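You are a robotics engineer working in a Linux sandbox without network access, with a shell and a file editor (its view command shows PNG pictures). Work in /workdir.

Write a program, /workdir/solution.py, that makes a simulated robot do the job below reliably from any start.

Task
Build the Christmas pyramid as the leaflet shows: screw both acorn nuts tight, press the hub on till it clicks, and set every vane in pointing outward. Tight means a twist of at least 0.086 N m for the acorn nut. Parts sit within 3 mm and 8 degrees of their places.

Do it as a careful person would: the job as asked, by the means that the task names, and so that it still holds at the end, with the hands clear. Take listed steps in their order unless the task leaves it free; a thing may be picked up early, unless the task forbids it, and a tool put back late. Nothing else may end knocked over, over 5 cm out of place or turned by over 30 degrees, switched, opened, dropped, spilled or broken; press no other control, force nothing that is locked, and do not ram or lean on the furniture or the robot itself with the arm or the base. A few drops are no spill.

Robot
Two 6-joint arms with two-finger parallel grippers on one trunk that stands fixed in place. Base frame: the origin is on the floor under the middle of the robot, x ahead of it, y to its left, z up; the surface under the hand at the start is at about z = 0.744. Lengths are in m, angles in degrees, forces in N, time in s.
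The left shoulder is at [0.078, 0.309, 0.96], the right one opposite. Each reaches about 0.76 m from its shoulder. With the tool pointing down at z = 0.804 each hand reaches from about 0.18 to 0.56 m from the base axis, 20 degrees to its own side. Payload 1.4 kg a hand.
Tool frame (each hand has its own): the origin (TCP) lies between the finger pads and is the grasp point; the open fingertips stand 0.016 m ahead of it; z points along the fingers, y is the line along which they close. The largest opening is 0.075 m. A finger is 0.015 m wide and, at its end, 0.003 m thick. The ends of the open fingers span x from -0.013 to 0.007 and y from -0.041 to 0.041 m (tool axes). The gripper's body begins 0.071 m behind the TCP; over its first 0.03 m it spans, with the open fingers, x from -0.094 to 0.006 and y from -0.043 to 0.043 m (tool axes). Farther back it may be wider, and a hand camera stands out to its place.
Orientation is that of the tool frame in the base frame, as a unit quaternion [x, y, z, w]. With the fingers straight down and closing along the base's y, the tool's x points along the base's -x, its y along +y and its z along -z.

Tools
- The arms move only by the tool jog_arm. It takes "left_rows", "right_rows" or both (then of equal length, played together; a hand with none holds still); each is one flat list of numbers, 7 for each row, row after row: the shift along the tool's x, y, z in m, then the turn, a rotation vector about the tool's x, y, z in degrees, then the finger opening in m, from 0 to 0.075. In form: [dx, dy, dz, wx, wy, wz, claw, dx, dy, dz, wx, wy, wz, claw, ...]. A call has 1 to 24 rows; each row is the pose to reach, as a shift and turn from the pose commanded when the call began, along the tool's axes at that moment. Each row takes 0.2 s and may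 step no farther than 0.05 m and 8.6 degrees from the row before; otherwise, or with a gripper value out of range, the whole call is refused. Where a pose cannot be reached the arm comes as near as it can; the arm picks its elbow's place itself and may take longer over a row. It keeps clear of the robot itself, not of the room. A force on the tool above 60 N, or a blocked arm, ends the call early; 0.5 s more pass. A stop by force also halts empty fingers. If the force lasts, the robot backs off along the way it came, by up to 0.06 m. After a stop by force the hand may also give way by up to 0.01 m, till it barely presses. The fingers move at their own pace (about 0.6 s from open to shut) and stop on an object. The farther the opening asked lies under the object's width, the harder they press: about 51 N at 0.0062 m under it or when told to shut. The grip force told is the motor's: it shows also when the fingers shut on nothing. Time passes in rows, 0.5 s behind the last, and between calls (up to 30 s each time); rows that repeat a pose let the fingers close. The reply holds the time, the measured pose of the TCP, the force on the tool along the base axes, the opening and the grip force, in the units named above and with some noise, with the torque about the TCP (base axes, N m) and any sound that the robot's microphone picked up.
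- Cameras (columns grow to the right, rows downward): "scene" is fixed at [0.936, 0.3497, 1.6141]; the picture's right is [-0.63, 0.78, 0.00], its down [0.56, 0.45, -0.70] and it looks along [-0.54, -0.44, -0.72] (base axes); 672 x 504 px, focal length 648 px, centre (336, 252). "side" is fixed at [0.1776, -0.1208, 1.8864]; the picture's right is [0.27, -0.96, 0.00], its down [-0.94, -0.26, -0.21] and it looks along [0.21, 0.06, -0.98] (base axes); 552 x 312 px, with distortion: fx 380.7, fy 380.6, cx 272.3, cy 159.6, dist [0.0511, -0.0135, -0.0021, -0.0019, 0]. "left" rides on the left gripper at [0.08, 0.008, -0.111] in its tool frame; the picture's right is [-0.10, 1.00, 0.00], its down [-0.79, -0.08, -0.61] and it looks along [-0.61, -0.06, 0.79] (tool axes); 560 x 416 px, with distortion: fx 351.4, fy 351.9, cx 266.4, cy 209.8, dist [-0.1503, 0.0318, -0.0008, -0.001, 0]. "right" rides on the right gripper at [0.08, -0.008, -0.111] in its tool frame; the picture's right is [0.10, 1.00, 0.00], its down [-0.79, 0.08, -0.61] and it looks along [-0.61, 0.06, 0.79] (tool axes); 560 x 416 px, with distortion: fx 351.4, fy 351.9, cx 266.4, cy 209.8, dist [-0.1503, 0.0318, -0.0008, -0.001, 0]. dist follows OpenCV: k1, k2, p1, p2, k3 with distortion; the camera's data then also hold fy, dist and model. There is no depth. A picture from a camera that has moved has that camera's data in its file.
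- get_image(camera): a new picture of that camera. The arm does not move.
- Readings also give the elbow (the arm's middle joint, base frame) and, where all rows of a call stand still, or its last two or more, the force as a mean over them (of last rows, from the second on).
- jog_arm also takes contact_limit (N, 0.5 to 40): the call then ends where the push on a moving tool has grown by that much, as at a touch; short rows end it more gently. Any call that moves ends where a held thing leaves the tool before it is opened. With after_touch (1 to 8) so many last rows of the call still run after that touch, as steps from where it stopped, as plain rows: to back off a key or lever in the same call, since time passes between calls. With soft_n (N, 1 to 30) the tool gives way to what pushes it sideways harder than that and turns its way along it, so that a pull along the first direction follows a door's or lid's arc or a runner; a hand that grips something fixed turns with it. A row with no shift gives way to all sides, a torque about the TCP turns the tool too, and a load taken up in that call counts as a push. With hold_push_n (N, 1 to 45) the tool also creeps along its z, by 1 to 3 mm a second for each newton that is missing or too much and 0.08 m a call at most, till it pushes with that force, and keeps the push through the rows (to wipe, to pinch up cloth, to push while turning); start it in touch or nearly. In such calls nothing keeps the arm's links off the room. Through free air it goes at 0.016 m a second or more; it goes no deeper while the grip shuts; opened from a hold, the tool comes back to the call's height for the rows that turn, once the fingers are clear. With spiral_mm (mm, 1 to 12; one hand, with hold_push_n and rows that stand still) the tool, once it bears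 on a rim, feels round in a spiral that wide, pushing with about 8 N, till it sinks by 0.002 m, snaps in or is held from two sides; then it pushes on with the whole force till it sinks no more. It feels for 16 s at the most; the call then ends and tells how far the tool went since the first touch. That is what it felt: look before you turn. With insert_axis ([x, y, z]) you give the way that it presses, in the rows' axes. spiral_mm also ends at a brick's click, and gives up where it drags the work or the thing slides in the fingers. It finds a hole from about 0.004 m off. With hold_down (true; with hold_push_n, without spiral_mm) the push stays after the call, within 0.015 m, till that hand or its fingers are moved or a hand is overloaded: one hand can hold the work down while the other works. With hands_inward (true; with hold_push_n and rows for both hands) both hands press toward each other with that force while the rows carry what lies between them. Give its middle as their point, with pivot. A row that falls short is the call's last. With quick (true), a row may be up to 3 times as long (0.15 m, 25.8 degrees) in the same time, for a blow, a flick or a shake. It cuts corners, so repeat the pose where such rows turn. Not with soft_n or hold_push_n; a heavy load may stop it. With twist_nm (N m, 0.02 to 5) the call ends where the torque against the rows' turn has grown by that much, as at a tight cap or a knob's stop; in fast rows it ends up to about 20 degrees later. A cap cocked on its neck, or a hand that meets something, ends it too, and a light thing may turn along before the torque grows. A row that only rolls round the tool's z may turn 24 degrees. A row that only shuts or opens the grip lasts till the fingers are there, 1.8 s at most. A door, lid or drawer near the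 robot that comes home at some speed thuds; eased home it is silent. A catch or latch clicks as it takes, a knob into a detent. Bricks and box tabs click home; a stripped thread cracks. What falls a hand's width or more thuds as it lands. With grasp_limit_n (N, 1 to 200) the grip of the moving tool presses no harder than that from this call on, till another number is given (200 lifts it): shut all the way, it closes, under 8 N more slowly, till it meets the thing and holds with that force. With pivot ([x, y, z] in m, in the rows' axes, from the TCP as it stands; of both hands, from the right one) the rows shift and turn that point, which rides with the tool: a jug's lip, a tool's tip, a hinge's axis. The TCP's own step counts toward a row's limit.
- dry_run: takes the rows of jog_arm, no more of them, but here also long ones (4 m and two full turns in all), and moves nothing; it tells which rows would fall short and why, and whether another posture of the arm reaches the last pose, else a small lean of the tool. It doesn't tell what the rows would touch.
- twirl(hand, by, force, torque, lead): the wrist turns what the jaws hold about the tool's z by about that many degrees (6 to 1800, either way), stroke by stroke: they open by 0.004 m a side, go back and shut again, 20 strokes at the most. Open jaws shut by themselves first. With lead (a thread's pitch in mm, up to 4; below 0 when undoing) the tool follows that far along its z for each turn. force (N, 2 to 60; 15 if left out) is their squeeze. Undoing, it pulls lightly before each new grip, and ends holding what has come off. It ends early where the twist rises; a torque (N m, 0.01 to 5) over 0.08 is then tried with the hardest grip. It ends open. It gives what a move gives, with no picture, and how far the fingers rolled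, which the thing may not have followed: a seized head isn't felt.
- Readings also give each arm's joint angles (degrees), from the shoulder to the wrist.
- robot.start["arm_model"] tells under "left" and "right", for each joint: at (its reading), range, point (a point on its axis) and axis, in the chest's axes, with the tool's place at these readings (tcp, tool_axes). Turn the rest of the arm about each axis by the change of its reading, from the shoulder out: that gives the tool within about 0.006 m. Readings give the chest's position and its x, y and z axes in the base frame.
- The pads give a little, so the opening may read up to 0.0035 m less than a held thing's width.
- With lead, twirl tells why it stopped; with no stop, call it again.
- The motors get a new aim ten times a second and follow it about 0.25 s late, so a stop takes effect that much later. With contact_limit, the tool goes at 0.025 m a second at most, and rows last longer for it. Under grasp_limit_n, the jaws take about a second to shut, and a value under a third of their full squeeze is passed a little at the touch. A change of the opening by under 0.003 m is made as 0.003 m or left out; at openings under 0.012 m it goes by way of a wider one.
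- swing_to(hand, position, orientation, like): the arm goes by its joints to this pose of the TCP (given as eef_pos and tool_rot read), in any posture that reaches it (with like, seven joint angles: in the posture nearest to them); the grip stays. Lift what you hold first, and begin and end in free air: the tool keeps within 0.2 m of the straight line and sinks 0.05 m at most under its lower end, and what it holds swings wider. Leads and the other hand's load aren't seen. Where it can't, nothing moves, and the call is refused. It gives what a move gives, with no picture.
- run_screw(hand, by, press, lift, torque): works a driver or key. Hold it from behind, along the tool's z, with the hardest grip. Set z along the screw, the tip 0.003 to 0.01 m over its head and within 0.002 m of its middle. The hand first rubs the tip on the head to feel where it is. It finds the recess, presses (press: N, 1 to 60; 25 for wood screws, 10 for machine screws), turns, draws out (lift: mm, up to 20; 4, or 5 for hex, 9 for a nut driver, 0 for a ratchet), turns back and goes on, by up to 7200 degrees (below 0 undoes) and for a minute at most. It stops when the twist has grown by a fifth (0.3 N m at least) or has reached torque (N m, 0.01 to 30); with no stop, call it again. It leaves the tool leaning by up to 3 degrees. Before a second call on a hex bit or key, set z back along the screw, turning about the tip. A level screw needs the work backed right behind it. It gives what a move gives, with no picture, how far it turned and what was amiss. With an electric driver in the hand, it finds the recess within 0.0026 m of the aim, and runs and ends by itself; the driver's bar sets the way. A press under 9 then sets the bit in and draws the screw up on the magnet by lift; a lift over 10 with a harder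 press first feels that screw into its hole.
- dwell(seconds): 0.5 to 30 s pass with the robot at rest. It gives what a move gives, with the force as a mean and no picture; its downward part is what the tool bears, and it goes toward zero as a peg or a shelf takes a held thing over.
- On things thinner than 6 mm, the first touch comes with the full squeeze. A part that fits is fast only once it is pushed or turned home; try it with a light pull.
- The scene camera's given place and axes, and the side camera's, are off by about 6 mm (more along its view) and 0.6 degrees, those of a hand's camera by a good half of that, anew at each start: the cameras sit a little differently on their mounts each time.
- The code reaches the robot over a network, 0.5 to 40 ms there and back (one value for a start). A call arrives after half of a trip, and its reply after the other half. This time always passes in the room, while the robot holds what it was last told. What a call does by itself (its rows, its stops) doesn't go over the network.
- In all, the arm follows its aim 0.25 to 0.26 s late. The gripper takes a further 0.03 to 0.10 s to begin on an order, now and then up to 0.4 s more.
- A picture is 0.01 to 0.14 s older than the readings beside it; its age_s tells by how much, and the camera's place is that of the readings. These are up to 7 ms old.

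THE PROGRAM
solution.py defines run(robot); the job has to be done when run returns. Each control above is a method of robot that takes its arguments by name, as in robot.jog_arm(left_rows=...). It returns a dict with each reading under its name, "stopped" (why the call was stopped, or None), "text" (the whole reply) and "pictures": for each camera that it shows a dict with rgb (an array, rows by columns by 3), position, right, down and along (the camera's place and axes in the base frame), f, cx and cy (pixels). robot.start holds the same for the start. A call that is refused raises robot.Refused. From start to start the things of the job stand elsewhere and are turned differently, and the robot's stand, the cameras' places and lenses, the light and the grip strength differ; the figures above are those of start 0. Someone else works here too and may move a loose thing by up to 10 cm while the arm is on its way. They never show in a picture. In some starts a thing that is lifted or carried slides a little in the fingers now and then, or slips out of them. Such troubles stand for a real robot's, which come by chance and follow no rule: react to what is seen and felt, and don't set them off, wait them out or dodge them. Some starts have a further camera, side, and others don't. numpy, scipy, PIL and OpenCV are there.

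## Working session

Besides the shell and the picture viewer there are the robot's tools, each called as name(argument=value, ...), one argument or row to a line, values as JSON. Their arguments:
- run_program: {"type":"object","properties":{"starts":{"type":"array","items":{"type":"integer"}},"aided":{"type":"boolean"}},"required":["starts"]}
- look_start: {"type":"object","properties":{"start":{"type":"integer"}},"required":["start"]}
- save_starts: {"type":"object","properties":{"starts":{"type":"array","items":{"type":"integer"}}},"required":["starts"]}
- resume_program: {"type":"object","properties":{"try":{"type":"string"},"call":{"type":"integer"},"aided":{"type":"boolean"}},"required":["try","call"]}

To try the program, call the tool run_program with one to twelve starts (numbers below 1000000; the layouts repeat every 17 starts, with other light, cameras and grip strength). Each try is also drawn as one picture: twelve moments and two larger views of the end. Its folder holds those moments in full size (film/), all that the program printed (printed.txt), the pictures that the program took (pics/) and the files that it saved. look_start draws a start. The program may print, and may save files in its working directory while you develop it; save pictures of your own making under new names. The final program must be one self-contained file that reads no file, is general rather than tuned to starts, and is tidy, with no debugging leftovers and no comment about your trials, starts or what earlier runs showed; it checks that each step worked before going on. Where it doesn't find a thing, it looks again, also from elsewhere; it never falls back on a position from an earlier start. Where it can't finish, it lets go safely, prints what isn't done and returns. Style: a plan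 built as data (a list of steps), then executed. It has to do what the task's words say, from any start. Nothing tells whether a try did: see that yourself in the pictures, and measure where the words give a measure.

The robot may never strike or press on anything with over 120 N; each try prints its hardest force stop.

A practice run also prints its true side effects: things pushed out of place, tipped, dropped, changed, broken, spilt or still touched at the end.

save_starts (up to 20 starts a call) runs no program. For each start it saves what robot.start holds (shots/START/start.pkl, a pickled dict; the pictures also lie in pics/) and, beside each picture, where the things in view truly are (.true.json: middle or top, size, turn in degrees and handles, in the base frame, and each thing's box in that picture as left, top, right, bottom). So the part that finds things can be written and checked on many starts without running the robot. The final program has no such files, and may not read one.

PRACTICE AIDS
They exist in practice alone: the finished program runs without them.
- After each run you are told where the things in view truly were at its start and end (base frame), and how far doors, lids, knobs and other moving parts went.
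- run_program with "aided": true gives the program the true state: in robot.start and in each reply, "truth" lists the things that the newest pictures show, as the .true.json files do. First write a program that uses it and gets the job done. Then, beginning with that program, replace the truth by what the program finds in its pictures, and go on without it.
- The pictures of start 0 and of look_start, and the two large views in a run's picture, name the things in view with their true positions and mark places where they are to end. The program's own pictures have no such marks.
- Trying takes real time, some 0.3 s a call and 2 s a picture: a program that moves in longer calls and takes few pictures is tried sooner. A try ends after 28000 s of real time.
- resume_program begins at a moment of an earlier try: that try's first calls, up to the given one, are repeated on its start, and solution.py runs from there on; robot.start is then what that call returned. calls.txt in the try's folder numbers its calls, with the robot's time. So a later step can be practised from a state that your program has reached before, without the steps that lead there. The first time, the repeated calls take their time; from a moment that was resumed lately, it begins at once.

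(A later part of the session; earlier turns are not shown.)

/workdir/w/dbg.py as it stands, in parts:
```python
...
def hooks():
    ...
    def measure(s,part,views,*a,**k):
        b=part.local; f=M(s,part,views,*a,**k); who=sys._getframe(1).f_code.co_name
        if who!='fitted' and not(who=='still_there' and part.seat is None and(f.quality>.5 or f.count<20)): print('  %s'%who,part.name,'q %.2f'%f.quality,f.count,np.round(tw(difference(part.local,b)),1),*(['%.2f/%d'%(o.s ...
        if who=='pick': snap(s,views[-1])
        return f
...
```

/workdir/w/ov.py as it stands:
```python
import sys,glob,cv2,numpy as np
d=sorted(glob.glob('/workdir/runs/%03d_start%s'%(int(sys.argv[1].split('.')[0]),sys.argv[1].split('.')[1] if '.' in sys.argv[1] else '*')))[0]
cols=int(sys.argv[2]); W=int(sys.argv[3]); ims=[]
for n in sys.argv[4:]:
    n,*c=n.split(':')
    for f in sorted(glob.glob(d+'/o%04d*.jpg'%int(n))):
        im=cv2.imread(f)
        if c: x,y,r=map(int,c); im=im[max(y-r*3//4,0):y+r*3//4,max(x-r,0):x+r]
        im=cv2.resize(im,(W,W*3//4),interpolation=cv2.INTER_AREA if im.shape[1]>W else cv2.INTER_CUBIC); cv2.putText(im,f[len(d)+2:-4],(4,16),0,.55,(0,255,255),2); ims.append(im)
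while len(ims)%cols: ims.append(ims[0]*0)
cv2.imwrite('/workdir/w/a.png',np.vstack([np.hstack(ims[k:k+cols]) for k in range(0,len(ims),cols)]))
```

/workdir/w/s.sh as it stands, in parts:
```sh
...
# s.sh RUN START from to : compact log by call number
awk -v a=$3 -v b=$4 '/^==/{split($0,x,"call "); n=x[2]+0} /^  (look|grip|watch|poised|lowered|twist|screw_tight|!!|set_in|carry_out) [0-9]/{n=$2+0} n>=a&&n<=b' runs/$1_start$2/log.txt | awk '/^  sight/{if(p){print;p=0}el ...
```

run_program(
  starts=[94,91,98,87,99,88,95,89],
)

```text
start 94: the program ran to its end; ended at 3540 s after 1542 calls; force stops 0; side effects: py hub on the floor; picture: runs/043_start94/film.png
truly, at the start (base frame, m): carousel with spindle middle [0.633, 0.006, 0.838], turned -64.0 degrees; turned angel middle [0.499, 0.251, 0.757], turned -174.0 degrees; turned spruce middle [0.569, 0.206, 0.784], turned 94.0 degrees; turned pillar middle [0.66, 0.104, 0.833], turned -94.0 degrees; turned pillar middle [0.664, 0.164, 0.833], turned -94.0 degrees; cross beam middle [0.39, -0.178, 0.773], turned -94.0 degrees; pyramid vane middle [0.587, -0.372, 0.785], turned -4.0 degrees; pyramid vane middle [0.581, -0.452, 0.785], turned -4.0 degrees; pyramid vane middle [0.575, -0.532, 0.785], turned -4.0 degrees; pyramid vane middle [0.437, -0.361, 0.785], turned -4.0 degrees; pyramid vane middle [0.432, -0.441, 0.785], turned -4.0 degrees; pyramid vane middle [0.426, -0.521, 0.785], turned -4.0 degrees; wax tea light middle [0.425, -0.03, 0.768], turned -94.0 degrees; wax tea light middle [0.43, 0.04, 0.768], turned -94.0 degrees; wax tea light middle [0.435, 0.11, 0.768], turned -94.0 degrees; wax tea light middle [0.433, 0.204, 0.768], turned 79.0 degrees
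truly, at the end (base frame, m): carousel with spindle middle [0.543, -0.18, 0.859], turned -64.0 degrees; turned angel middle [0.571, -0.166, 0.808], turned 22.0 degrees; turned spruce middle [0.516, -0.194, 0.808], turned 137.0 degrees; turned pillar middle [0.534, -0.253, 0.837], turned -100.0 degrees; turned pillar middle [0.553, -0.107, 0.837], turned -100.0 degrees; cross beam middle [0.543, -0.18, 0.895], turned 82.0 degrees; pyramid vane middle [0.587, -0.372, 0.785], turned -4.0 degrees; pyramid vane middle [0.581, -0.452, 0.785], turned -4.0 degrees; pyramid vane middle [0.576, -0.532, 0.785], turned -4.0 degrees; pyramid vane middle [0.437, -0.361, 0.785], turned -4.0 degrees; pyramid vane middle [0.432, -0.441, 0.785], turned -4.0 degrees; pyramid vane middle [0.426, -0.521, 0.785], turned -4.0 degrees; wax tea light middle [0.614, -0.137, 0.78], turned -60.0 degrees; wax tea light middle [0.602, -0.239, 0.78], turned -132.0 degrees; wax tea light middle [0.472, -0.223, 0.78], turned -144.0 degrees; wax tea light middle [0.485, -0.121, 0.78], turned 95.0 degrees

start 91: the program ran to its end; ended at 3040 s after 988 calls; force stops 0; side effects: py pillar1 on the floor; picture: runs/043_start91/film.png
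truly, at the start (base frame, m): carousel with spindle middle [0.622, 0.17, 0.835], turned -66.0 degrees; turned angel middle [0.598, 0.422, 0.755], turned 170.0 degrees; turned spruce middle [0.5, 0.375, 0.781], turned 133.0 degrees; turned pillar middle [0.653, 0.267, 0.83], turned -96.0 degrees; turned pillar middle [0.66, 0.326, 0.83], turned -96.0 degrees; cross beam middle [0.372, -0.004, 0.77], turned -96.0 degrees; pyramid vane middle [0.561, -0.206, 0.782], turned -6.0 degrees; pyramid vane middle [0.552, -0.286, 0.782], turned -6.0 degrees; pyramid vane middle [0.543, -0.365, 0.782], turned -6.0 degrees; pyramid vane middle [0.412, -0.189, 0.782], turned -6.0 degrees; pyramid vane middle [0.403, -0.269, 0.782], turned -6.0 degrees; pyramid vane middle [0.394, -0.348, 0.782], turned -6.0 degrees; wax tea light middle [0.377, 0.13, 0.765], turned 150.0 degrees; wax tea light middle [0.42, 0.212, 0.765], turned -96.0 degrees; wax tea light middle [0.428, 0.282, 0.765], turned -96.0 degrees; wax tea light middle [0.541, 0.314, 0.765], turned -150.0 degrees
truly, at the end (base frame, m): carousel with spindle middle [0.53, -0.022, 0.856], turned -66.0 degrees; turned angel middle [0.558, -0.009, 0.805], turned 64.0 degrees; turned spruce middle [0.501, -0.034, 0.805], turned -122.0 degrees; turned pillar middle [0.522, -0.095, 0.834], turned -98.0 degrees; turned pillar middle [0.619, 0.673, 0.015], turned 42.0 degrees; cross beam middle [0.372, -0.004, 0.77], turned -96.0 degrees; pyramid vane middle [0.561, -0.206, 0.782], turned -6.0 degrees; pyramid vane middle [0.552, -0.286, 0.782], turned -6.0 degrees; pyramid vane middle [0.543, -0.365, 0.782], turned -6.0 degrees; pyramid vane middle [0.412, -0.189, 0.782], turned -6.0 degrees; pyramid vane middle [0.403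, -0.269, 0.782], turned -6.0 degrees; pyramid vane middle [0.394, -0.348, 0.782], turned -6.0 degrees; wax tea light middle [0.589, -0.079, 0.777], turned 147.0 degrees; wax tea light middle [0.459, -0.065, 0.777], turned 163.0 degrees; wax tea light middle [0.601, 0.022, 0.777], turned -77.0 degrees; wax tea light middle [0.471, 0.037, 0.777], turned 165.0 degrees

start 98: the program ran to its end; ended at 2548 s after 853 calls; force stops 0; side effects: none; picture: runs/043_start98/film.png
truly, at the start (base frame, m): carousel with spindle middle [0.539, 0.122, 0.832], turned 91.0 degrees; turned angel middle [0.377, 0.259, 0.778], turned 55.0 degrees; turned spruce middle [0.43, 0.252, 0.778], turned 178.0 degrees; turned pillar middle [0.56, 0.195, 0.827], turned -93.0 degrees; turned pillar middle [0.563, 0.255, 0.827], turned -93.0 degrees; cross beam middle [0.295, -0.091, 0.767], turned -93.0 degrees; pyramid vane middle [0.496, -0.282, 0.78], turned -3.0 degrees; pyramid vane middle [0.491, -0.362, 0.78], turned -3.0 degrees; pyramid vane middle [0.487, -0.442, 0.78], turned -3.0 degrees; pyramid vane middle [0.346, -0.274, 0.78], turned -3.0 degrees; pyramid vane middle [0.342, -0.354, 0.78], turned -3.0 degrees; pyramid vane middle [0.337, -0.434, 0.78], turned -3.0 degrees; wax tea light middle [0.327, 0.057, 0.762], turned -93.0 degrees; wax tea light middle [0.315, 0.254, 0.762], turned -76.0 degrees; wax tea light middle [0.531, 0.316, 0.75], turned 89.0 degrees; wax tea light middle [0.356, 0.322, 0.756], turned 46.0 degrees
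truly, at the end (base frame, m): carousel with spindle middle [0.456, -0.099, 0.853], turned -149.0 degrees; turned angel middle [0.44, -0.073, 0.802], turned -25.0 degrees; turned spruce middle [0.472, -0.126, 0.802], turned 75.0 degrees; turned pillar middle [0.451, -0.173, 0.831], turned -92.0 degrees; turned pillar middle [0.07, 0.165, 0.056], turned 76.0 degrees; cross beam middle [0.295, -0.091, 0.767], turned -93.0 degrees; pyramid vane middle [0.496, -0.282, 0.78], turned -3.0 degrees; pyramid vane middle [0.491, -0.362, 0.78], turned -3.0 degrees; pyramid vane middle [0.487, -0.442, 0.78], turned -3.0 degrees; pyramid vane middle [0.346, -0.274, 0.78], turned -3.0 degrees; pyramid vane middle [0.342, -0.354, 0.78], turned -3.0 degrees; pyramid vane middle [0.337, -0.434, 0.78], turned -3.0 degrees; wax tea light middle [0.518, -0.155, 0.774], turned -137.0 degrees; wax tea light middle [0.524, -0.052, 0.774], turned -46.0 degrees; wax tea light middle [0.394, -0.044, 0.774], turned 62.0 degrees; wax tea light middle [0.387, -0.145, 0.774], turned -70.0 degrees

start 87: the program ran to its end; ended at 3433 s after 1352 calls; force stops 0; side effects: none; picture: runs/043_start87/film.png
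truly, at the start (base frame, m): carousel with spindle middle [0.525, 0.25, 0.83], turned -59.0 degrees; turned angel middle [0.443, 0.386, 0.776], turned -14.0 degrees; turned spruce middle [0.47, 0.504, 0.749], turned 170.0 degrees; turned pillar middle [0.544, 0.35, 0.825], turned -89.0 degrees; turned pillar middle [0.543, 0.41, 0.825], turned -89.0 degrees; cross beam middle [0.3, 0.046, 0.765], turned -89.0 degrees; pyramid vane middle [0.514, -0.131, 0.777], turned 1.0 degrees; pyramid vane middle [0.515, -0.21, 0.777], turned 1.0 degrees; pyramid vane middle [0.516, -0.29, 0.777], turned 1.0 degrees; pyramid vane middle [0.364, -0.133, 0.777], turned 1.0 degrees; pyramid vane middle [0.365, -0.213, 0.777], turned 1.0 degrees; pyramid vane middle [0.366, -0.293, 0.777], turned 1.0 degrees; wax tea light middle [0.278, 0.265, 0.76], turned 63.0 degrees; wax tea light middle [0.261, 0.404, 0.755], turned -68.0 degrees; wax tea light middle [0.35, 0.356, 0.76], turned 177.0 degrees; wax tea light middle [0.329, 0.432, 0.76], turned 6.0 degrees
truly, at the end (base frame, m): carousel with spindle middle [0.471, 0.044, 0.851], turned 73.0 degrees; turned angel middle [0.501, 0.035, 0.8], turned -139.0 degrees; turned spruce middle [0.441, 0.053, 0.8], turned 130.0 degrees; turned pillar middle [0.469, 0.118, 0.829], turned 88.0 degrees; turned pillar middle [0.473, -0.03, 0.829], turned -2.0 degrees; cross beam middle [0.471, 0.044, 0.887], turned -88.0 degrees; pyramid vane middle [0.415, 0.078, 0.937], turned 149.0 degrees; pyramid vane middle [0.478, 0.29, 0.762], turned -51.0 degrees; pyramid vane middle [0.414, 0.013, 0.938], turned -151.0 degrees; pyramid vane middle [0.472, 0.109, 0.937], turned 89.0 degrees; pyramid vane middle [0.358, -0.063, 0.761], turned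 9.0 degrees; pyramid vane middle [0.527, 0.011, 0.937], turned -31.0 degrees; wax tea light middle [0.537, -0.006, 0.772], turned -75.0 degrees; wax tea light middle [0.404, 0.094, 0.772], turned 55.0 degrees; wax tea light middle [0.535, 0.096, 0.772], turned -132.0 degrees; wax tea light middle [0.407, -0.009, 0.772], turned -48.0 degrees

start 99: the program ran to its end; ended at 1710 s after 640 calls; force stops 0; side effects: none; picture: runs/043_start99/film.png
truly, at the start (base frame, m): carousel with spindle middle [0.457, 0.132, 0.831], turned -65.0 degrees; turned angel middle [0.43, 0.233, 0.777], turned 52.0 degrees; turned spruce middle [0.379, 0.398, 0.75], turned -21.0 degrees; turned pillar middle [0.485, 0.23, 0.825], turned -95.0 degrees; turned pillar middle [0.49, 0.29, 0.825], turned -95.0 degrees; cross beam middle [0.212, -0.048, 0.765], turned -95.0 degrees; pyramid vane middle [0.407, -0.245, 0.778], turned -5.0 degrees; pyramid vane middle [0.4, -0.325, 0.778], turned -5.0 degrees; pyramid vane middle [0.393, -0.404, 0.778], turned -5.0 degrees; pyramid vane middle [0.257, -0.232, 0.778], turned -5.0 degrees; pyramid vane middle [0.251, -0.312, 0.778], turned -5.0 degrees; pyramid vane middle [0.244, -0.392, 0.778], turned -5.0 degrees; wax tea light middle [0.215, 0.086, 0.76], turned -45.0 degrees; wax tea light middle [0.284, 0.192, 0.76], turned -65.0 degrees; wax tea light middle [0.289, 0.289, 0.76], turned 88.0 degrees; wax tea light middle [0.289, 0.358, 0.756], turned 59.0 degrees
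truly, at the end (base frame, m): carousel with spindle middle [0.374, -0.062, 0.852], turned -105.0 degrees; turned angel middle [0.344, -0.055, 0.801], turned 21.0 degrees; turned spruce middle [0.404, -0.07, 0.801], turned -161.0 degrees; turned pillar middle [0.381, 0.011, 0.829], turned 174.0 degrees; turned pillar middle [0.366, -0.136, 0.829], turned 84.0 degrees; cross beam middle [0.249, -0.038, 0.761], turned -103.0 degrees; pyramid vane middle [0.407, -0.245, 0.778], turned -5.0 degrees; pyramid vane middle [0.4, -0.325, 0.778], turned -5.0 degrees; pyramid vane middle [0.393, -0.404, 0.778], turned -5.0 degrees; pyramid vane middle [0.257, -0.232, 0.778], turned -5.0 degrees; pyramid vane middle [0.251, -0.312, 0.778], turned -5.0 degrees; pyramid vane middle [0.244, -0.392, 0.778], turned -5.0 degrees; wax tea light middle [0.433, -0.12, 0.772], turned -45.0 degrees; wax tea light middle [0.444, -0.018, 0.772], turned 14.0 degrees; wax tea light middle [0.304, -0.107, 0.772], turned 99.0 degrees; wax tea light middle [0.314, -0.005, 0.772], turned 14.0 degrees

start 88: the program ran to its end; ended at 1734 s after 727 calls; force stops 0; side effects: none; picture: runs/043_start88/film.png
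truly, at the start (base frame, m): carousel with spindle middle [0.507, 0.141, 0.823], turned -65.0 degrees; turned angel middle [0.439, 0.302, 0.769], turned -82.0 degrees; turned spruce middle [0.467, 0.388, 0.742], turned 171.0 degrees; turned pillar middle [0.534, 0.239, 0.818], turned -95.0 degrees; turned pillar middle [0.539, 0.299, 0.818], turned -95.0 degrees; cross beam middle [0.262, -0.04, 0.758], turned -95.0 degrees; pyramid vane middle [0.458, -0.236, 0.77], turned -5.0 degrees; pyramid vane middle [0.451, -0.316, 0.77], turned -5.0 degrees; pyramid vane middle [0.445, -0.395, 0.77], turned -5.0 degrees; pyramid vane middle [0.308, -0.224, 0.77], turned -5.0 degrees; pyramid vane middle [0.302, -0.304, 0.77], turned -5.0 degrees; pyramid vane middle [0.295, -0.383, 0.77], turned -5.0 degrees; wax tea light middle [0.298, 0.108, 0.753], turned -95.0 degrees; wax tea light middle [0.304, 0.178, 0.753], turned -95.0 degrees; wax tea light middle [0.309, 0.248, 0.753], turned -95.0 degrees; wax tea light middle [0.307, 0.306, 0.753], turned 179.0 degrees
truly, at the end (base frame, m): carousel with spindle middle [0.421, -0.052, 0.844], turned 167.0 degrees; turned angel middle [0.414, -0.083, 0.793], turned 40.0 degrees; turned spruce middle [0.428, -0.022, 0.793], turned -45.0 degrees; turned pillar middle [0.415, -0.126, 0.822], turned -94.0 degrees; turned pillar middle [0.427, 0.021, 0.822], turned -95.0 degrees; cross beam middle [0.42, -0.053, 0.88], turned -94.0 degrees; pyramid vane middle [0.458, -0.236, 0.77], turned -5.0 degrees; pyramid vane middle [0.451, -0.316, 0.77], turned -5.0 degrees; pyramid vane middle [0.445, -0.395, 0.77], turned -5.0 degrees; pyramid vane middle [0.308, -0.224, 0.77], turned -5.0 degrees; pyramid vane middle [0.302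, -0.304, 0.77], turned -5.0 degrees; pyramid vane middle [0.295, -0.383, 0.77], turned -5.0 degrees; wax tea light middle [0.482, -0.108, 0.765], turned -76.0 degrees; wax tea light middle [0.49, -0.007, 0.765], turned -123.0 degrees; wax tea light middle [0.351, -0.098, 0.765], turned 141.0 degrees; wax tea light middle [0.36, 0.004, 0.765], turned -142.0 degrees

start 95: the program ran to its end; ended at 3389 s after 1478 calls; force stops 0; side effects: none; picture: runs/043_start95/film.png
truly, at the start (base frame, m): carousel with spindle middle [0.552, 0.218, 0.827], turned -60.0 degrees; turned angel middle [0.361, 0.332, 0.773], turned 67.0 degrees; turned spruce middle [0.513, 0.322, 0.773], turned -73.0 degrees; turned pillar middle [0.573, 0.318, 0.822], turned -90.0 degrees; turned pillar middle [0.573, 0.378, 0.822], turned -90.0 degrees; cross beam middle [0.321, 0.02, 0.762], turned -90.0 degrees; pyramid vane middle [0.53, -0.162, 0.775], turned 0.0 degrees; pyramid vane middle [0.529, -0.242, 0.775], turned 0.0 degrees; pyramid vane middle [0.529, -0.322, 0.775], turned 0.0 degrees; pyramid vane middle [0.38, -0.16, 0.775], turned 0.0 degrees; pyramid vane middle [0.379, -0.24, 0.775], turned 0.0 degrees; pyramid vane middle [0.379, -0.32, 0.775], turned 0.0 degrees; wax tea light middle [0.317, 0.155, 0.757], turned 86.0 degrees; wax tea light middle [0.306, 0.281, 0.757], turned -28.0 degrees; wax tea light middle [0.402, 0.412, 0.757], turned 94.0 degrees; wax tea light middle [0.348, 0.38, 0.757], turned -90.0 degrees
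truly, at the end (base frame, m): carousel with spindle middle [0.484, 0.015, 0.848], turned 150.0 degrees; turned angel middle [0.469, -0.012, 0.797], turned 22.0 degrees; turned spruce middle [0.5, 0.042, 0.797], turned 143.0 degrees; turned pillar middle [0.482, -0.059, 0.826], turned -91.0 degrees; turned pillar middle [0.486, 0.089, 0.826], turned -2.0 degrees; cross beam middle [0.484, 0.015, 0.884], turned -92.0 degrees; pyramid vane middle [0.451, -0.042, 0.935], turned -120.0 degrees; pyramid vane middle [0.55, 0.015, 0.934], turned 0.0 degrees; pyramid vane middle [0.516, -0.042, 0.934], turned -60.0 degrees; pyramid vane middle [0.419, 0.015, 0.935], turned 180.0 degrees; pyramid vane middle [0.629, -0.114, 0.752], turned 111.0 degrees; pyramid vane middle [0.412, -0.323, 0.764], turned -6.0 degrees; wax tea light middle [0.547, -0.038, 0.769], turned 11.0 degrees; wax tea light middle [0.551, 0.064, 0.769], turned -98.0 degrees; wax tea light middle [0.417, -0.034, 0.769], turned -135.0 degrees; wax tea light middle [0.42, 0.068, 0.769], turned -104.0 degrees

start 89: the program ran to its end; ended at 2737 s after 855 calls; force stops 0; side effects: py light0 broken; py light1 broken; py light2 broken; py light3 broken; picture: runs/043_start89/film.png
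truly, at the start (base frame, m): carousel with spindle middle [0.574, 0.069, 0.833], turned -76.0 degrees; turned angel middle [0.535, 0.187, 0.778], turned -119.0 degrees; turned spruce middle [0.564, 0.237, 0.779], turned -79.0 degrees; turned pillar middle [0.601, 0.181, 0.827], turned -91.0 degrees; turned pillar middle [0.602, 0.241, 0.827], turned -91.0 degrees; cross beam middle [0.346, -0.113, 0.767], turned -91.0 degrees; pyramid vane middle [0.552, -0.298, 0.78], turned -1.0 degrees; pyramid vane middle [0.55, -0.378, 0.78], turned -1.0 degrees; pyramid vane middle [0.549, -0.458, 0.78], turned -1.0 degrees; pyramid vane middle [0.402, -0.294, 0.78], turned -1.0 degrees; pyramid vane middle [0.4, -0.374, 0.78], turned -1.0 degrees; pyramid vane middle [0.399, -0.454, 0.78], turned -1.0 degrees; wax tea light middle [0.339, 0.043, 0.762], turned -13.0 degrees; wax tea light middle [0.316, 0.116, 0.757], turned 0.0 degrees; wax tea light middle [0.421, 0.225, 0.762], turned 128.0 degrees; wax tea light middle [0.411, 0.3, 0.757], turned -101.0 degrees
truly, at the end (base frame, m): carousel with spindle middle [0.505, -0.117, 0.854], turned -20.0 degrees; turned angel middle [0.515, -0.087, 0.802], turned -56.0 degrees; turned spruce middle [0.494, -0.146, 0.803], turned -32.0 degrees; turned pillar middle [0.601, 0.181, 0.827], turned -91.0 degrees; turned pillar middle [0.602, 0.241, 0.827], turned -91.0 degrees; cross beam middle [0.346, -0.113, 0.767], turned -91.0 degrees; pyramid vane middle [0.552, -0.298, 0.78], turned -1.0 degrees; pyramid vane middle [0.55, -0.378, 0.78], turned -1.0 degrees; pyramid vane middle [0.549, -0.458, 0.78], turned -1.0 degrees; pyramid vane middle [0.402, -0.294, 0.78], turned -1.0 degrees; pyramid vane middle [0.4, -0.374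, 0.78], turned -1.0 degrees; pyramid vane middle [0.399, -0.454, 0.78], turned -1.0 degrees; wax tea light middle [0.369, 0.093, 0.762], turned -20.0 degrees; wax tea light middle [0.57, -0.168, 0.774], turned -72.0 degrees; wax tea light middle [0.571, -0.066, 0.774], turned 25.0 degrees; wax tea light middle [0.439, -0.164, 0.774], turned 146.0 degrees
```

```bash
cd /workdir; cat w/tr.sh; for s in 89; do echo "#### $s"; grep -v "^  look\|^  follow\|^  sight\|^  still\|^  watch" runs/043_start$s/log.txt | awk '/== set in tea/{f=1} f' | sed -E 's/ +/ /g; s/ wall.*//' | cut -c1-150 | head -70; done; cat src/55_kinds.py
```

```text
#!/bin/bash
# troubles of a run
for d in runs/$1_start*; do echo "### $d"; awk '/^==/{s=$0} /^(set in|screw tight|press home|check|Stopped|Not done|Traceback|The pyr|END|[A-Za-z]*Error)/{ sub(/== /,"",s); split(s,a,"call "); split(a[2],b," "); print "  @" b[1], substr($0,1,110)}' $d/log.txt; done
#### 89
== set in tea light attempt 0 call 205 t 501
 choose take tea light R pose 0 grip 0 yaw 345 lean -14 cost 1.7
 pick tea light q 0.70 133 [-0.2 1. -0.5 0.2 -0.2 1.1]
 grip 212 [-0.2 0.6 1.1 -0.1 -0. 0. ] w 33.5 g 7.4 F [-0.5 -0.3 1. ] T [-0.03 -0.01 -0.05]
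 poised 221 [ 0. -0.2 -1.7 -0.1 -0.1 0.1]
 lowered 224 True [-0.1 1. -1. 0.1 -0.1 0.1] w 33.5 g 7.7 F [-1.8 0.6 2.4] T [0. 0.01 0.01]
 sits [ 1.4 0.5 -0.9 0.6 -0.1 -0. ]
== set in tea light attempt 0 call 230 t 558
 choose take tea light R pose 0 grip 0 yaw 255 lean 21 cost 2.0
 pick tea light q 0.77 141 [-0.5 -0.9 -0.8 -0.9 -0.5 0.3]
 grip 238 [ 0.5 0.6 0.6 0.2 -0.2 -0. ] w 35.1 g 8.2 F [ 0.7 -0.3 0.8] T [ 0. -0.04 0.01]
 !! 239 jog_arm ['stopped in row 8 (right hand): the held thing left the tool; the commanded pose is now the measured one']
set in tea light: the tea light slipped out of the fingers
== set in tea light attempt 1 call 242 t 589
 inspect tea light [-169. 157. 30.] tilt 1
 examine 0.53 tea light [-167. 156. 0.] tilt 0
 rummage tea light q 0.53 165 [ 3.7 0.7 -3.8 5.2 -9.8 4.6] 0.47/78 0.48/87
 rummage tea light q 0.53 162 [ 2.7 -0. -3.7 -0.7 -2.5 0.4] 0.46/78 0.48/84
 rummage tea light q 0.62 168 [ 0.9 1.3 0.9 5.9 7. -1. ] 0.41/79 0.71/89
 rummage tea light q 0.55 155 [-1.8 0.4 -1.2 2.9 10.9 -4.6] 0.55/71 0.54/84
 rummage tea light q 0.52 161 [ 2.6 1. -4. 4.3 2.3 1.4] 0.45/77 0.56/84
 rummage tea light q 0.61 170 [ 1.6 2.7 -3.1 17.4 1.4 -1.1] 0.39/79 0.70/91
 rummage tea light q 0.53 156 [-1.1 0.9 -3. 4.9 14.4 -1.1] 0.39/76 0.63/80
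 rummage tea light q 0.54 161 [ 2.9 0.4 -3.6 0.8 -1.8 1.3] 0.58/70 0.51/91
 rummage tea light q 0.56 180 [1.3 2.6 2.8 6.2 8.9 0.7] 0.49/93 0.62/87
 rummage tea light q 0.60 117 [ 1.5 0.1 -0.6 -0.3 -5.8 1.8] 0.55/53 0.58/64
 rummage tea light q 0.53 162 [-2.2 1. -1.4 9. 14.9 -4.9] 0.50/74 0.51/88
 rummage tea light q 0.55 161 [-1.6 1. -0.5 6.6 5.8 -1. ] 0.57/70 0.53/91
 rummage tea light q 0.53 166 [ 1.6 1.9 -5.1 23.1 8.6 2. ] 0.50/75 0.49/91
 rummage tea light q 0.49 171 [-3.4 1. 1. 1.1 8.1 -0.2] 0.41/88 0.52/83
 rummage tea light q 0.53 162 [ 4.2 0.9 -0.3 4. -9.9 7.1] 0.58/70 0.49/92
 rummage tea light q 0.54 163 [-2. 1.8 -1.1 14. 10.4 -1. ] 0.54/72 0.51/91
 rummage tea light q 0.63 113 [ 2.2 0.3 -0. 0.1 -2.2 1.3] 0.61/47 0.65/66
 rummage tea light q 0.48 163 [-2.3 -0.1 -0. 0.2 10.5 -8.6] 0.41/76 0.50/87
 rummage tea light q 0.54 163 [ 2.2 1.9 -3.8 15. 3.3 3.3] 0.53/73 0.50/90
 rummage tea light q 0.56 167 [ 1.9 1.4 -2.6 11.2 -0.9 3.5] 0.58/78 0.45/89
 rummage tea light q 0.62 170 [ 2.2 1.1 -2.4 4. -3.1 0. ] 0.39/79 0.71/91
 rummage tea light q 0.61 116 [ 1.3 -0.2 -2.3 3.4 -0.9 0.5] 0.33/55 0.60/61
 rummage tea light q 0.51 125 [0.9 0.5 4. 5.9 8. 4.9] 0.42/57 0.46/68
 rummage tea light q 0.52 160 [ 1.7 -0.1 -4.3 -2.4 8.5 -3.1] 0.42/79 0.54/81
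 rummage tea light q 0.53 124 [ 1.4 -0.1 0.2 3. -1.8 0.9] 0.44/52 0.44/72
 rummage tea light q 0.51 140 [ 2.2 2.6 -6.9 -6.5 -2.7 0.1] 0.48/72 0.52/68
 rummage tea light q 0.54 113 [1.8 0.4 2.1 4.9 5.5 1.9] 0.53/52 0.49/61
 rummage tea light q 0.62 117 [ 2.7 0.7 -3.2 -0.7 0.1 -0.4] 0.52/50 0.68/67
 rummage tea light q 0.54 137 [ 0.7 2.5 -3.1 -5.9 0.9 -2.2] 0.41/69 0.61/68
 rummage tea light q 0.53 140 [ -0. 3.6 -6.2 -13.2 -4.2 -5.2] 0.40/70 0.61/70
 rummage tea light q 0.56 110 [ 1.6 -0.5 2.7 10.9 6.2 6.9] 0.46/51 0.56/59
 rummage tea light q 0.59 118 [ 2.5 0.9 -0.4 -4.9 0.8 -2.1] 0.53/54 0.55/64
 rummage tea light q 0.56 161 [ 3.1 1.6 0.2 8.2 -2. 5.5] 0.56/70 0.52/91
 rummage tea light q 0.59 114 [ 2.4 0.6 -1.4 4.1 4.3 0.4] 0.46/52 0.62/62
 rummage tea light q 0.63 117 [ 3.4 1.2 -2.2 -1.1 6. -4.5] 0.49/52 0.65/65
 rummage tea light q 0.63 114 [ 2.1 -0.3 -2.6 5.6 0.3 -0.4] 0.49/53 0.67/61
 rummage tea light q 0.56 124 [ -3.9 -0.4 -0.1 6.1 -14.4 11.1] 0.58/52 0.49/72
 rummage tea light q 0.55 117 [ 2.6 1.7 1.4 -2.4 2.7 -6. ] 0.48/53 0.56/64
 rummage tea light q 0.57 111 [ 1.4 -1. 0. 17.2 5.8 10.1] 0.43/51 0.59/60
 rummage tea light q 0.63 118 [ 3.3 1.4 -3. -4.7 4.5 -4.3] 0.47/53 0.72/65
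 rummage tea light q 0.61 113 [ 2.2 -0.3 -1.1 10.2 4.1 4.6] 0.48/51 0.61/62
 rummage tea light q 0.47 160 [ 2.5 2.4 -4.7 17.4 10. 7.5] 0.41/75 0.46/85
 rummage tea light q 0.61 116 [ 0.9 -0. 0. 2.6 -9.8 6.7] 0.63/48 0.60/68
 rummage tea light q 0.59 125 [ 1.9 1.8 -8.6 -7. -0.2 1.5] 0.46/56 0.63/69
 rummage tea light q 0.65 113 [ 2.9 0.6 -2.2 2.4 3.4 -1. ] 0.53/50 0.66/63
 rummage tea light q 0.60 163 [ 2. 3.6 -4.3 27.7 -1.3 -0.4] 0.39/77 0.71/86
 rummage tea light q 0.60 121 [ 1.5 -1.5 -2.3 13.7 -3.8 -0.7] 0.47/53 0.63/68
 rummage tea light q 0.51 135 [ 1.7 2.2 -2.5 -6.3 7.7 -2.3] 0.39/67 0.63/68
 rummage tea light q 0.55 171 [ 1.3 2. -3.9 22. 2.7 2.2] 0.51/81 0.45/90
 rummage tea light q 0.53 112 [ 1. -0.6 3.2 13.2 10.2 10. ] 0.54/51 0.46/61
 rummage tea light q 0.62 118 [ 1.9 -0.4 -0.6 10.6 2.8 1.4] 0.49/54 0.61/64
 rummage tea light q 0.52 129 [ 0.9 0.9 2.3 0.2 -0.6 0.6] 0.39/59 0.50/70
 rummage tea light q 0.63 114 [2.3 0.3 1.3 3.7 0.8 1. ] 0.57/49 0.64/65
 rummage tea light q 0.57 120 [ 4. 1.6 -2.2 -2.5 9. -5.6] 0.44/54 0.63/66


# A grip: where the pads lie on the part, how wide the part is there, how wide the jaws open for it and the way back
# to be clear of the part (mm), what it costs beside the part's other grips, and its roll about the part's x axis.
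Grip = namedtuple("Grip", "point width opening back cost roll", defaults=(0,))
# The patch that a part is spotted by: its paint if it has a striking one, its middle and its radius (mm).
Patch = namedtuple("Patch", "paint point radius")


@dataclass(eq=False)
class Kind:
    shape: Shape
    count: int
    patch: Patch
    grips: list
    depth: float                           # how far it goes into or over its seat (mm)
    weight: float                          # N
    rests: list                            # tilts about x and y in which it can lie besides standing
    stops: int = 1                         # how many of these it may be put down in
    settle: tuple = ()                     # a tilt from which it falls the right way when let go
    slant: float = 0.42                    # the sine of the steepest line along which jaws can close on it
    nests: tuple = ()                      # if it is as round as a ball: tilts in which it lies steady on a hole
    grain: float = 0                       # the share of an outline that its ribs bear out by chance
    squeeze: float = 30                    # N
    push: float = 4                        # N, to seat it
    folds: int = 0                         # how many turns about its axis look alike (0: all)
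    turns: int = 0                         # in how many turns it fits its seat (0: all)
    yaws: tuple = tuple(range(0, 360, 15))  # the turns about its axis in which it can be gripped
    skews: tuple = ()                      # tilts about x and y that the closing pads may give it
    twist: float = 0                       # degrees that it is turned on its seat before it is let go
    play: tuple = (0.3, 0.3)               # mm and degrees that it can move once it is built in
    askew: float = 6.5                     # degrees that it may seem to be off, and yet be in its seat


KINDS = {
    "carousel": Kind(carousel_shape(), 1, Patch(None, (0, 0, 9), 44),
                     [Grip((0, 0, 44), 13, 36, 50, 0), Grip((0, 0, 135), 4.8, 30, 45, 1)],
                     depth=PIN_TOP - WASHER_TOP, weight=0.5, rests=[(0, 106)], settle=(0, 20), folds=2,
                     play=((0.6, 0.6, 0.3), (0.6, 0.6, 7))),
    "hub": Kind(hub_shape(), 1, Patch(None, (0, 0, 12), 26), [Grip((0, 0, 10), 54, 72, 30, 0)],
                depth=HUB_BORE, weight=0.2, rests=[(0, 90), (0, 180)], settle=(0, 25), push=8, folds=6,
                play=((1.5, 1.5, 0.8), (0.7, 0.7, 7))),
    "tea light": Kind(light_shape(), 4, Patch(None, (0, 0, 13), 18),
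                      [Grip((0, 0, 14.5), 37.8, 56, 30, 0), Grip((0, 0, 16), 37.8, 48, 30, 0.5)],
                      depth=CUP_DEPTH, weight=0.14, rests=[(0, 90)], settle=(0, 25), squeeze=12, askew=4.5),
    "spruce": Kind(spruce_shape(), 1, Patch("green", (0, 0, 21), 12),
                   [Grip((0, 0, 21), 23.5, 42, 48, 0), Grip((0, 0, 21), 23.5, 32, 48, 1)],
                   depth=RECESS_DEPTH, weight=0.06, rests=[(0, 101)], settle=(0, 16), squeeze=25, push=3),
    "nut": Kind(nut_shape(), 2, Patch("red", (0, 0, 8.5), 11),
                [Grip((0, 0, 11), 23.4, opening, 32, cost) for opening, cost in ((38, 0), (31, 1), (27, 2))],
                depth=2.6, weight=0.05, rests=[(0, 139), (0, 180)], settle=(0, 40), nests=(101, 115), grain=0.15,
                squeeze=20, push=2.5, twist=90, play=((1.5, 1.5, 0.5), 0.2), askew=40),
    "angel": Kind(angel_shape(), 1, Patch(None, (0, 0, 21), 12),
                  [Grip((0, 0, 17), 24.5, 42, 52, 0), Grip((0, 0, 17), 24.5, 33, 52, 1)],
                  depth=RECESS_DEPTH, weight=0.06, rests=[(0, 99)], settle=(0, 17), squeeze=25, push=3),
    "pillar": Kind(pillar_shape(), 2, Patch(None, (0, 0, 62), 50),
                   [Grip((0, 0, 112), 20.5, 42, 50, 0)] + [Grip((0, 0, z), 17, 30, 40, 100 / z) for z in (92, 66, 44)],
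                   depth=TENON, weight=0.25, rests=[(0, 90)], folds=4, turns=4, play=(0.5, (0.8, 0.8, 0))),
    "beam": Kind(beam_shape(), 1, Patch(None, (0, 0, 8), 60),
                 [Grip((0, y, 8), 24.5, 42, 60, abs(y) / 25) for y in (0, -22, 22, -44, 44)],
                 depth=WASHER_TOP + SPINDLE_TOP - BEAM_SEAT, weight=0.25, rests=[(0, 90)], folds=2, turns=1,
                 yaws=(90, 270), skews=((0, -9), (0, 9)), play=((2, 2, 0.3), (0.2, 0.2, 1))),
    "vane": Kind(vane_shape(), 6, Patch(None, (70, 0, 20), 22),
                 [Grip((x, 0, z), 6.9, 22, 35, cost) for x, z, cost in ((9, 21, 0), (16, 21, 0.3), (4, 23, 1))]
                 + [Grip((14, 0, 15), 6.9, 22, 35, 3), Grip((15, -1.5, 18.2), 12.4, 19, 30, 0, 90)],
                 depth=PEG, weight=0.04, rests=[(-85, -13.5), (-36.6, 10.4), (140, 0), (164, 0)], stops=2,
                 settle=(-112, 0), slant=0.95, skews=((25, 0),), push=3,
                 folds=1, turns=1, yaws=(0, 180), play=(0.3, 2)),
}
ROTOR = ("carousel", "hub")
HOLDERS = {"vane": RACK_PEGS, "pillar": STAND_HOLES}


class Part(Node):
    """A piece of the kit. Once it is built in, it has a seat and rides on the piece that holds it."""

    def __init__(self, name, where, parent=None):
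        self.kind = KINDS[name]
        super().__init__(where, spread((1, 1, 0.3), 0.3), parent, self.kind.shape, name)
        self.seat, self.sure, self.fast = None, parent is not None, False
        self.tried = 0  # added to the costs of holds like those that were tried on it
        low, high = self.shape.corners.min(axis=0), self.shape.corners.max(axis=0)
        axes = [np.linspace(a, b, 2 * int((b - a) / (14 * MM)) + 3) for a, b in zip(low, high)]
        dots = np.stack(np.meshgrid(*axes), axis=-1).reshape(-1, 3)
        self.dots = dots[self.shape.distance(dots, 4 * MM) < 2.5 * MM]

    @property
    def tilt(self):
        return angle_between(self.axis, Z)

    @property
    def patch(self):
        return apply(self.pose, np.array(self.kind.patch.point) * MM)

    def home(self, seat):
        """The nearest pose in which the part fits a seat."""
        yaw, turns = heading((inverse(seat.pose) @ self.pose)[:3, 0]), self.kind.turns
        return seat.pose @ spin(yaw - wrapped(yaw, 2 * np.pi / turns) if turns else yaw)

    def sits_in(self, seat, proud=3.5):
        """Whether the part is at a seat, and stands out of it by less than so many millimetres."""
        miss = difference(self.pose, self.home(seat))
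        return norm(miss[:2]) < 6 * MM and -8 < miss[2] / MM < proud and norm(miss[3:]) < self.kind.askew * DEG

    def build_in(self, seat):
        self.local, self.parent = inverse(seat.parent.pose) @ self.home(seat), seat.parent
        self.seat, self.sure, self.cov = seat, True, spread(*self.kind.play)

    def come_loose(self):
        self.fix_to(None)
        self.seat, self.sure = None, False
```

```bash
cd /workdir && sed -i "s/if who!='fitted' and/if who not in('fitted','rummage') and/" w/dbg.py; for d in runs/03[1-9]_* runs/04*; do [ -f $d/log.txt ] && echo -n "$(basename $d): " && grep -A1 "pick tea light" $d/log.txt | grep grip | sed -E 's/.* w ([0-9.]+) g ([0-9.]+).*/\1\/\2/' | head -6 | tr '\n' ' ' && echo; done | awk 'NF>1'; grep -l "broken" runs/*/*.txt runs/*/*.json 2>/dev/null | head
```

```text
031_start34: 37.0/9.9 37.0/9.4 37.0/10.2 37.0/10.3 36.7/11.6 
031_start35: 36.7/8.8 36.7/8.5 36.5/10.0 36.5/10.5 
031_start36: 36.5/12.5 36.7/9.8 36.5/9.0 36.5/9.8 
031_start37: 36.9/10.8 36.5/10.7 36.9/9.7 36.9/10.4 
031_start39: 36.7/8.0 36.7/10.1 36.7/13.8 
031_start40: 36.6/13.3 36.6/14.3 36.9/10.8 36.9/10.6 
031_start42: 36.7/9.6 36.4/8.4 35.3/8.8 36.4/12.1 35.7/9.8 
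031_start43: 36.6/9.5 36.6/11.2 36.2/12.6 36.6/10.7 36.6/10.4 
031_start44: 36.8/13.7 36.8/11.2 36.8/11.0 37.1/11.9 
031_start46: 37.0/7.4 37.0/8.7 37.0/9.9 36.6/9.3 
034_start34: 37.0/11.9 37.0/9.2 37.0/9.0 37.0/9.8 
034_start35: 36.7/9.2 36.5/10.9 36.3/10.4 36.3/13.5 36.7/8.5 
034_start36: 36.5/11.5 36.7/7.9 36.7/9.0 36.7/8.9 
034_start37: 36.5/9.9 36.9/11.3 36.9/10.4 36.5/13.6 
034_start39: 36.7/9.4 36.7/11.3 37.0/11.0 36.7/13.4 37.0/10.2 36.7/10.5 
034_start40: 36.9/9.6 36.9/10.9 36.9/11.0 36.9/10.6 
034_start42: 36.7/8.2 36.7/8.9 36.4/13.3 36.7/7.9 
034_start43: 36.5/10.5 36.2/12.6 36.5/10.6 36.6/10.8 36.6/12.4 
034_start44: 36.8/10.7 36.8/13.0 36.8/11.1 36.8/13.8 
034_start46: 36.6/12.3 37.0/10.5 37.0/10.5 37.0/10.2 
034_start47: 36.6/8.5 36.3/8.8 35.6/16.0 36.0/9.5 36.3/8.2 
034_start48: 36.8/9.7 36.8/9.3 36.8/10.2 36.6/10.3 
038_start51: 36.5/11.4 36.8/7.3 36.6/8.2 36.3/11.4 
038_start53: 36.7/9.5 36.7/9.2 36.7/8.6 36.7/8.4 
038_start54: 37.1/11.3 36.8/9.7 36.8/11.8 36.8/11.1 
038_start55: 36.4/8.1 36.8/7.7 34.4/11.2 34.4/10.7 35.6/6.7 
038_start56: 36.8/10.2 37.0/6.9 37.0/13.8 37.0/10.7 37.4/12.1 
038_start58: 37.0/8.2 37.0/9.9 37.0/8.2 37.0/8.9 37.2/7.8 37.0/12.9 
038_start61: 36.6/10.0 36.6/10.3 36.6/10.8 36.6/11.6 
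038_start62: 36.5/11.8 36.7/10.8 36.7/10.0 36.5/10.8 
038_start63: 37.0/9.5 37.0/7.3 37.0/14.0 37.0/7.6 36.9/9.0 
038_start65: 36.7/9.5 36.7/9.9 36.9/11.7 37.1/10.7 
038_start66: 37.3/13.9 36.8/12.8 36.6/11.0 36.6/11.2 37.0/11.3 
038_start67: 36.9/10.7 36.6/9.7 36.6/10.8 36.9/10.7 
042_start73: 36.6/8.5 37.0/9.9 36.9/7.8 36.7/10.0 
042_start74: 36.9/9.6 36.9/8.8 37.2/10.2 36.9/8.7 
042_start76: 37.0/11.2 36.8/9.8 36.8/9.6 37.0/10.5 
042_start77: 36.6/13.3 36.4/14.6 36.7/14.7 36.9/12.1 36.7/15.0 37.2/7.6 
042_start81: 36.6/11.6 36.6/8.0 36.6/10.9 36.6/12.9 
042_start86: 36.8/11.2 36.9/10.9 36.8/10.6 36.7/10.9 
043_start87: 36.9/9.7 37.2/10.7 36.9/12.7 36.9/8.7 36.9/10.4 
043_start88: 36.8/12.9 36.7/10.0 37.0/9.3 36.8/11.0 
043_start89: 33.5/7.4 35.1/8.2 34.3/6.8 34.3/15.5 
043_start91: 36.6/10.1 36.6/9.1 36.6/13.3 37.0/11.0 36.6/9.9 
043_start94: 36.7/10.7 36.7/10.5 36.4/13.6 36.7/8.5 36.7/9.3 36.7/10.2 
043_start95: 36.7/10.0 36.7/11.2 37.0/7.3 37.2/8.2 37.0/9.9 36.9/10.7 
043_start98: 36.9/11.1 36.6/12.4 36.7/11.3 36.9/13.9 
043_start99: 36.7/11.9 37.1/10.9 36.7/12.2 36.7/10.2 
```

```bash
cd /workdir && for s in 89; do grep -v "^  look\|^  follow\|^  sight\|^  still\|^  watch\|rummage" runs/043_start$s/log.txt | grep "grip \|^set in\|FORCED\|!!" | sed -E 's/ +/ /g; s/ wall.*//; s/ F \[.*//; s/\[[-0-9. ]*\]//' | cut -c1-110 | uniq -c | head -50; done; cd w; python ov.py 43.89 3 560 209 218 226 230 235 244
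```

```text
      1  choose take carousel L pose 0 grip 0 yaw 315 lean 58 cost 2.5
      1  grip 50  w 12.5 g 28.8
      1  FORCED DROP row 4
      1 set in carousel: the carousel slipped out of the fingers
      1  choose take carousel R pose 0 grip 0 yaw 45 lean 58 cost 1.9
      1  grip 68  w 12.7 g 28.9
      1  choose take spruce L pose 0 grip 0 yaw 90 lean 46 cost 2.7
      1  grip 93  w 22.6 g 22.8
      1  choose take angel L pose 0 grip 0 yaw 0 lean -180 cost inf
      1  choose turn_rotor carousel R pose 0 grip 1 yaw 345 lean 21 cost 1.5
      1 set in angel: the carousel is not between the fingers
      1  choose take angel L pose 0 grip 0 yaw 0 lean -180 cost inf
      1  choose turn_rotor carousel R pose 0 grip 1 yaw 345 lean 21 cost 1.5
      1  grip 129  w 3.9 g 28.8
      1  choose take angel L pose 0 grip 0 yaw 315 lean 50 cost 2.6
      1  grip 139  w 23.1 g 20.5
      1  !! 141 jog_arm ['heard: thud']
      1  FORCED DROP row 9
      1 set in angel: the angel slipped out of the fingers
      1  choose take angel L pose 0 grip 0 yaw 0 lean -180 cost inf
      1  choose take angel L pose 0 grip 0 yaw 180 lean 140 cost 1.6
      1  choose stopover angel L pose 79 grip 0 yaw 180 lean 140 cost 9.9
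      1  grip 154  w 23.9 g 22.0
      1  choose take angel L pose 0 grip 0 yaw 0 lean -180 cost inf
      1  choose take angel L pose 0 grip 0 yaw 180 lean 92 cost 0.6
      1  choose stopover angel L pose 123 grip 0 yaw 180 lean 68 cost 4.9
      1  grip 171  w 23.7 g 22.2
      1  choose take angel R pose 0 grip 0 yaw 120 lean -14 cost 1.8
      1  grip 190  w 23.9 g 22.5
      1  choose take tea light R pose 0 grip 0 yaw 345 lean -14 cost 1.7
      1  grip 212  w 33.5 g 7.4
      1  choose take tea light R pose 0 grip 0 yaw 255 lean 21 cost 2.0
      1  grip 238  w 35.1 g 8.2
      1  !! 239 jog_arm ['stopped in row 8 (right hand): the held thing left the tool; the commanded pose is now the m
      1 set in tea light: the tea light slipped out of the fingers
      1  choose take tea light R pose 0 grip 0 yaw 15 lean 21 cost 2.0
      1 set in tea light: the tea light is not where it was
      1  choose take tea light L pose 1 grip 0 yaw 30 lean 42 cost 2.9
      1  grip 333  w 34.3 g 6.8
      1  choose take tea light L pose 1 grip 0 yaw 180 lean 35 cost 2.2
      1  grip 363  w 34.3 g 15.5
      2  choose take tea light L pose 0 grip 0 yaw 0 lean -180 cost inf
      1 set in tea light: the tea light cannot be taken where it lies
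      2  choose take tea light L pose 0 grip 0 yaw 0 lean -180 cost inf
      1 set in tea light: the tea light cannot be taken where it lies
      2  choose take tea light L pose 0 grip 0 yaw 0 lean -180 cost inf
      1 set in tea light: the tea light cannot be taken where it lies
      2  choose take tea light L pose 0 grip 0 yaw 0 lean -180 cost inf
      1 set in tea light: the tea light cannot be taken where it lies
      2  choose take tea light L pose 0 grip 0 yaw 0 lean -180 cost inf
```

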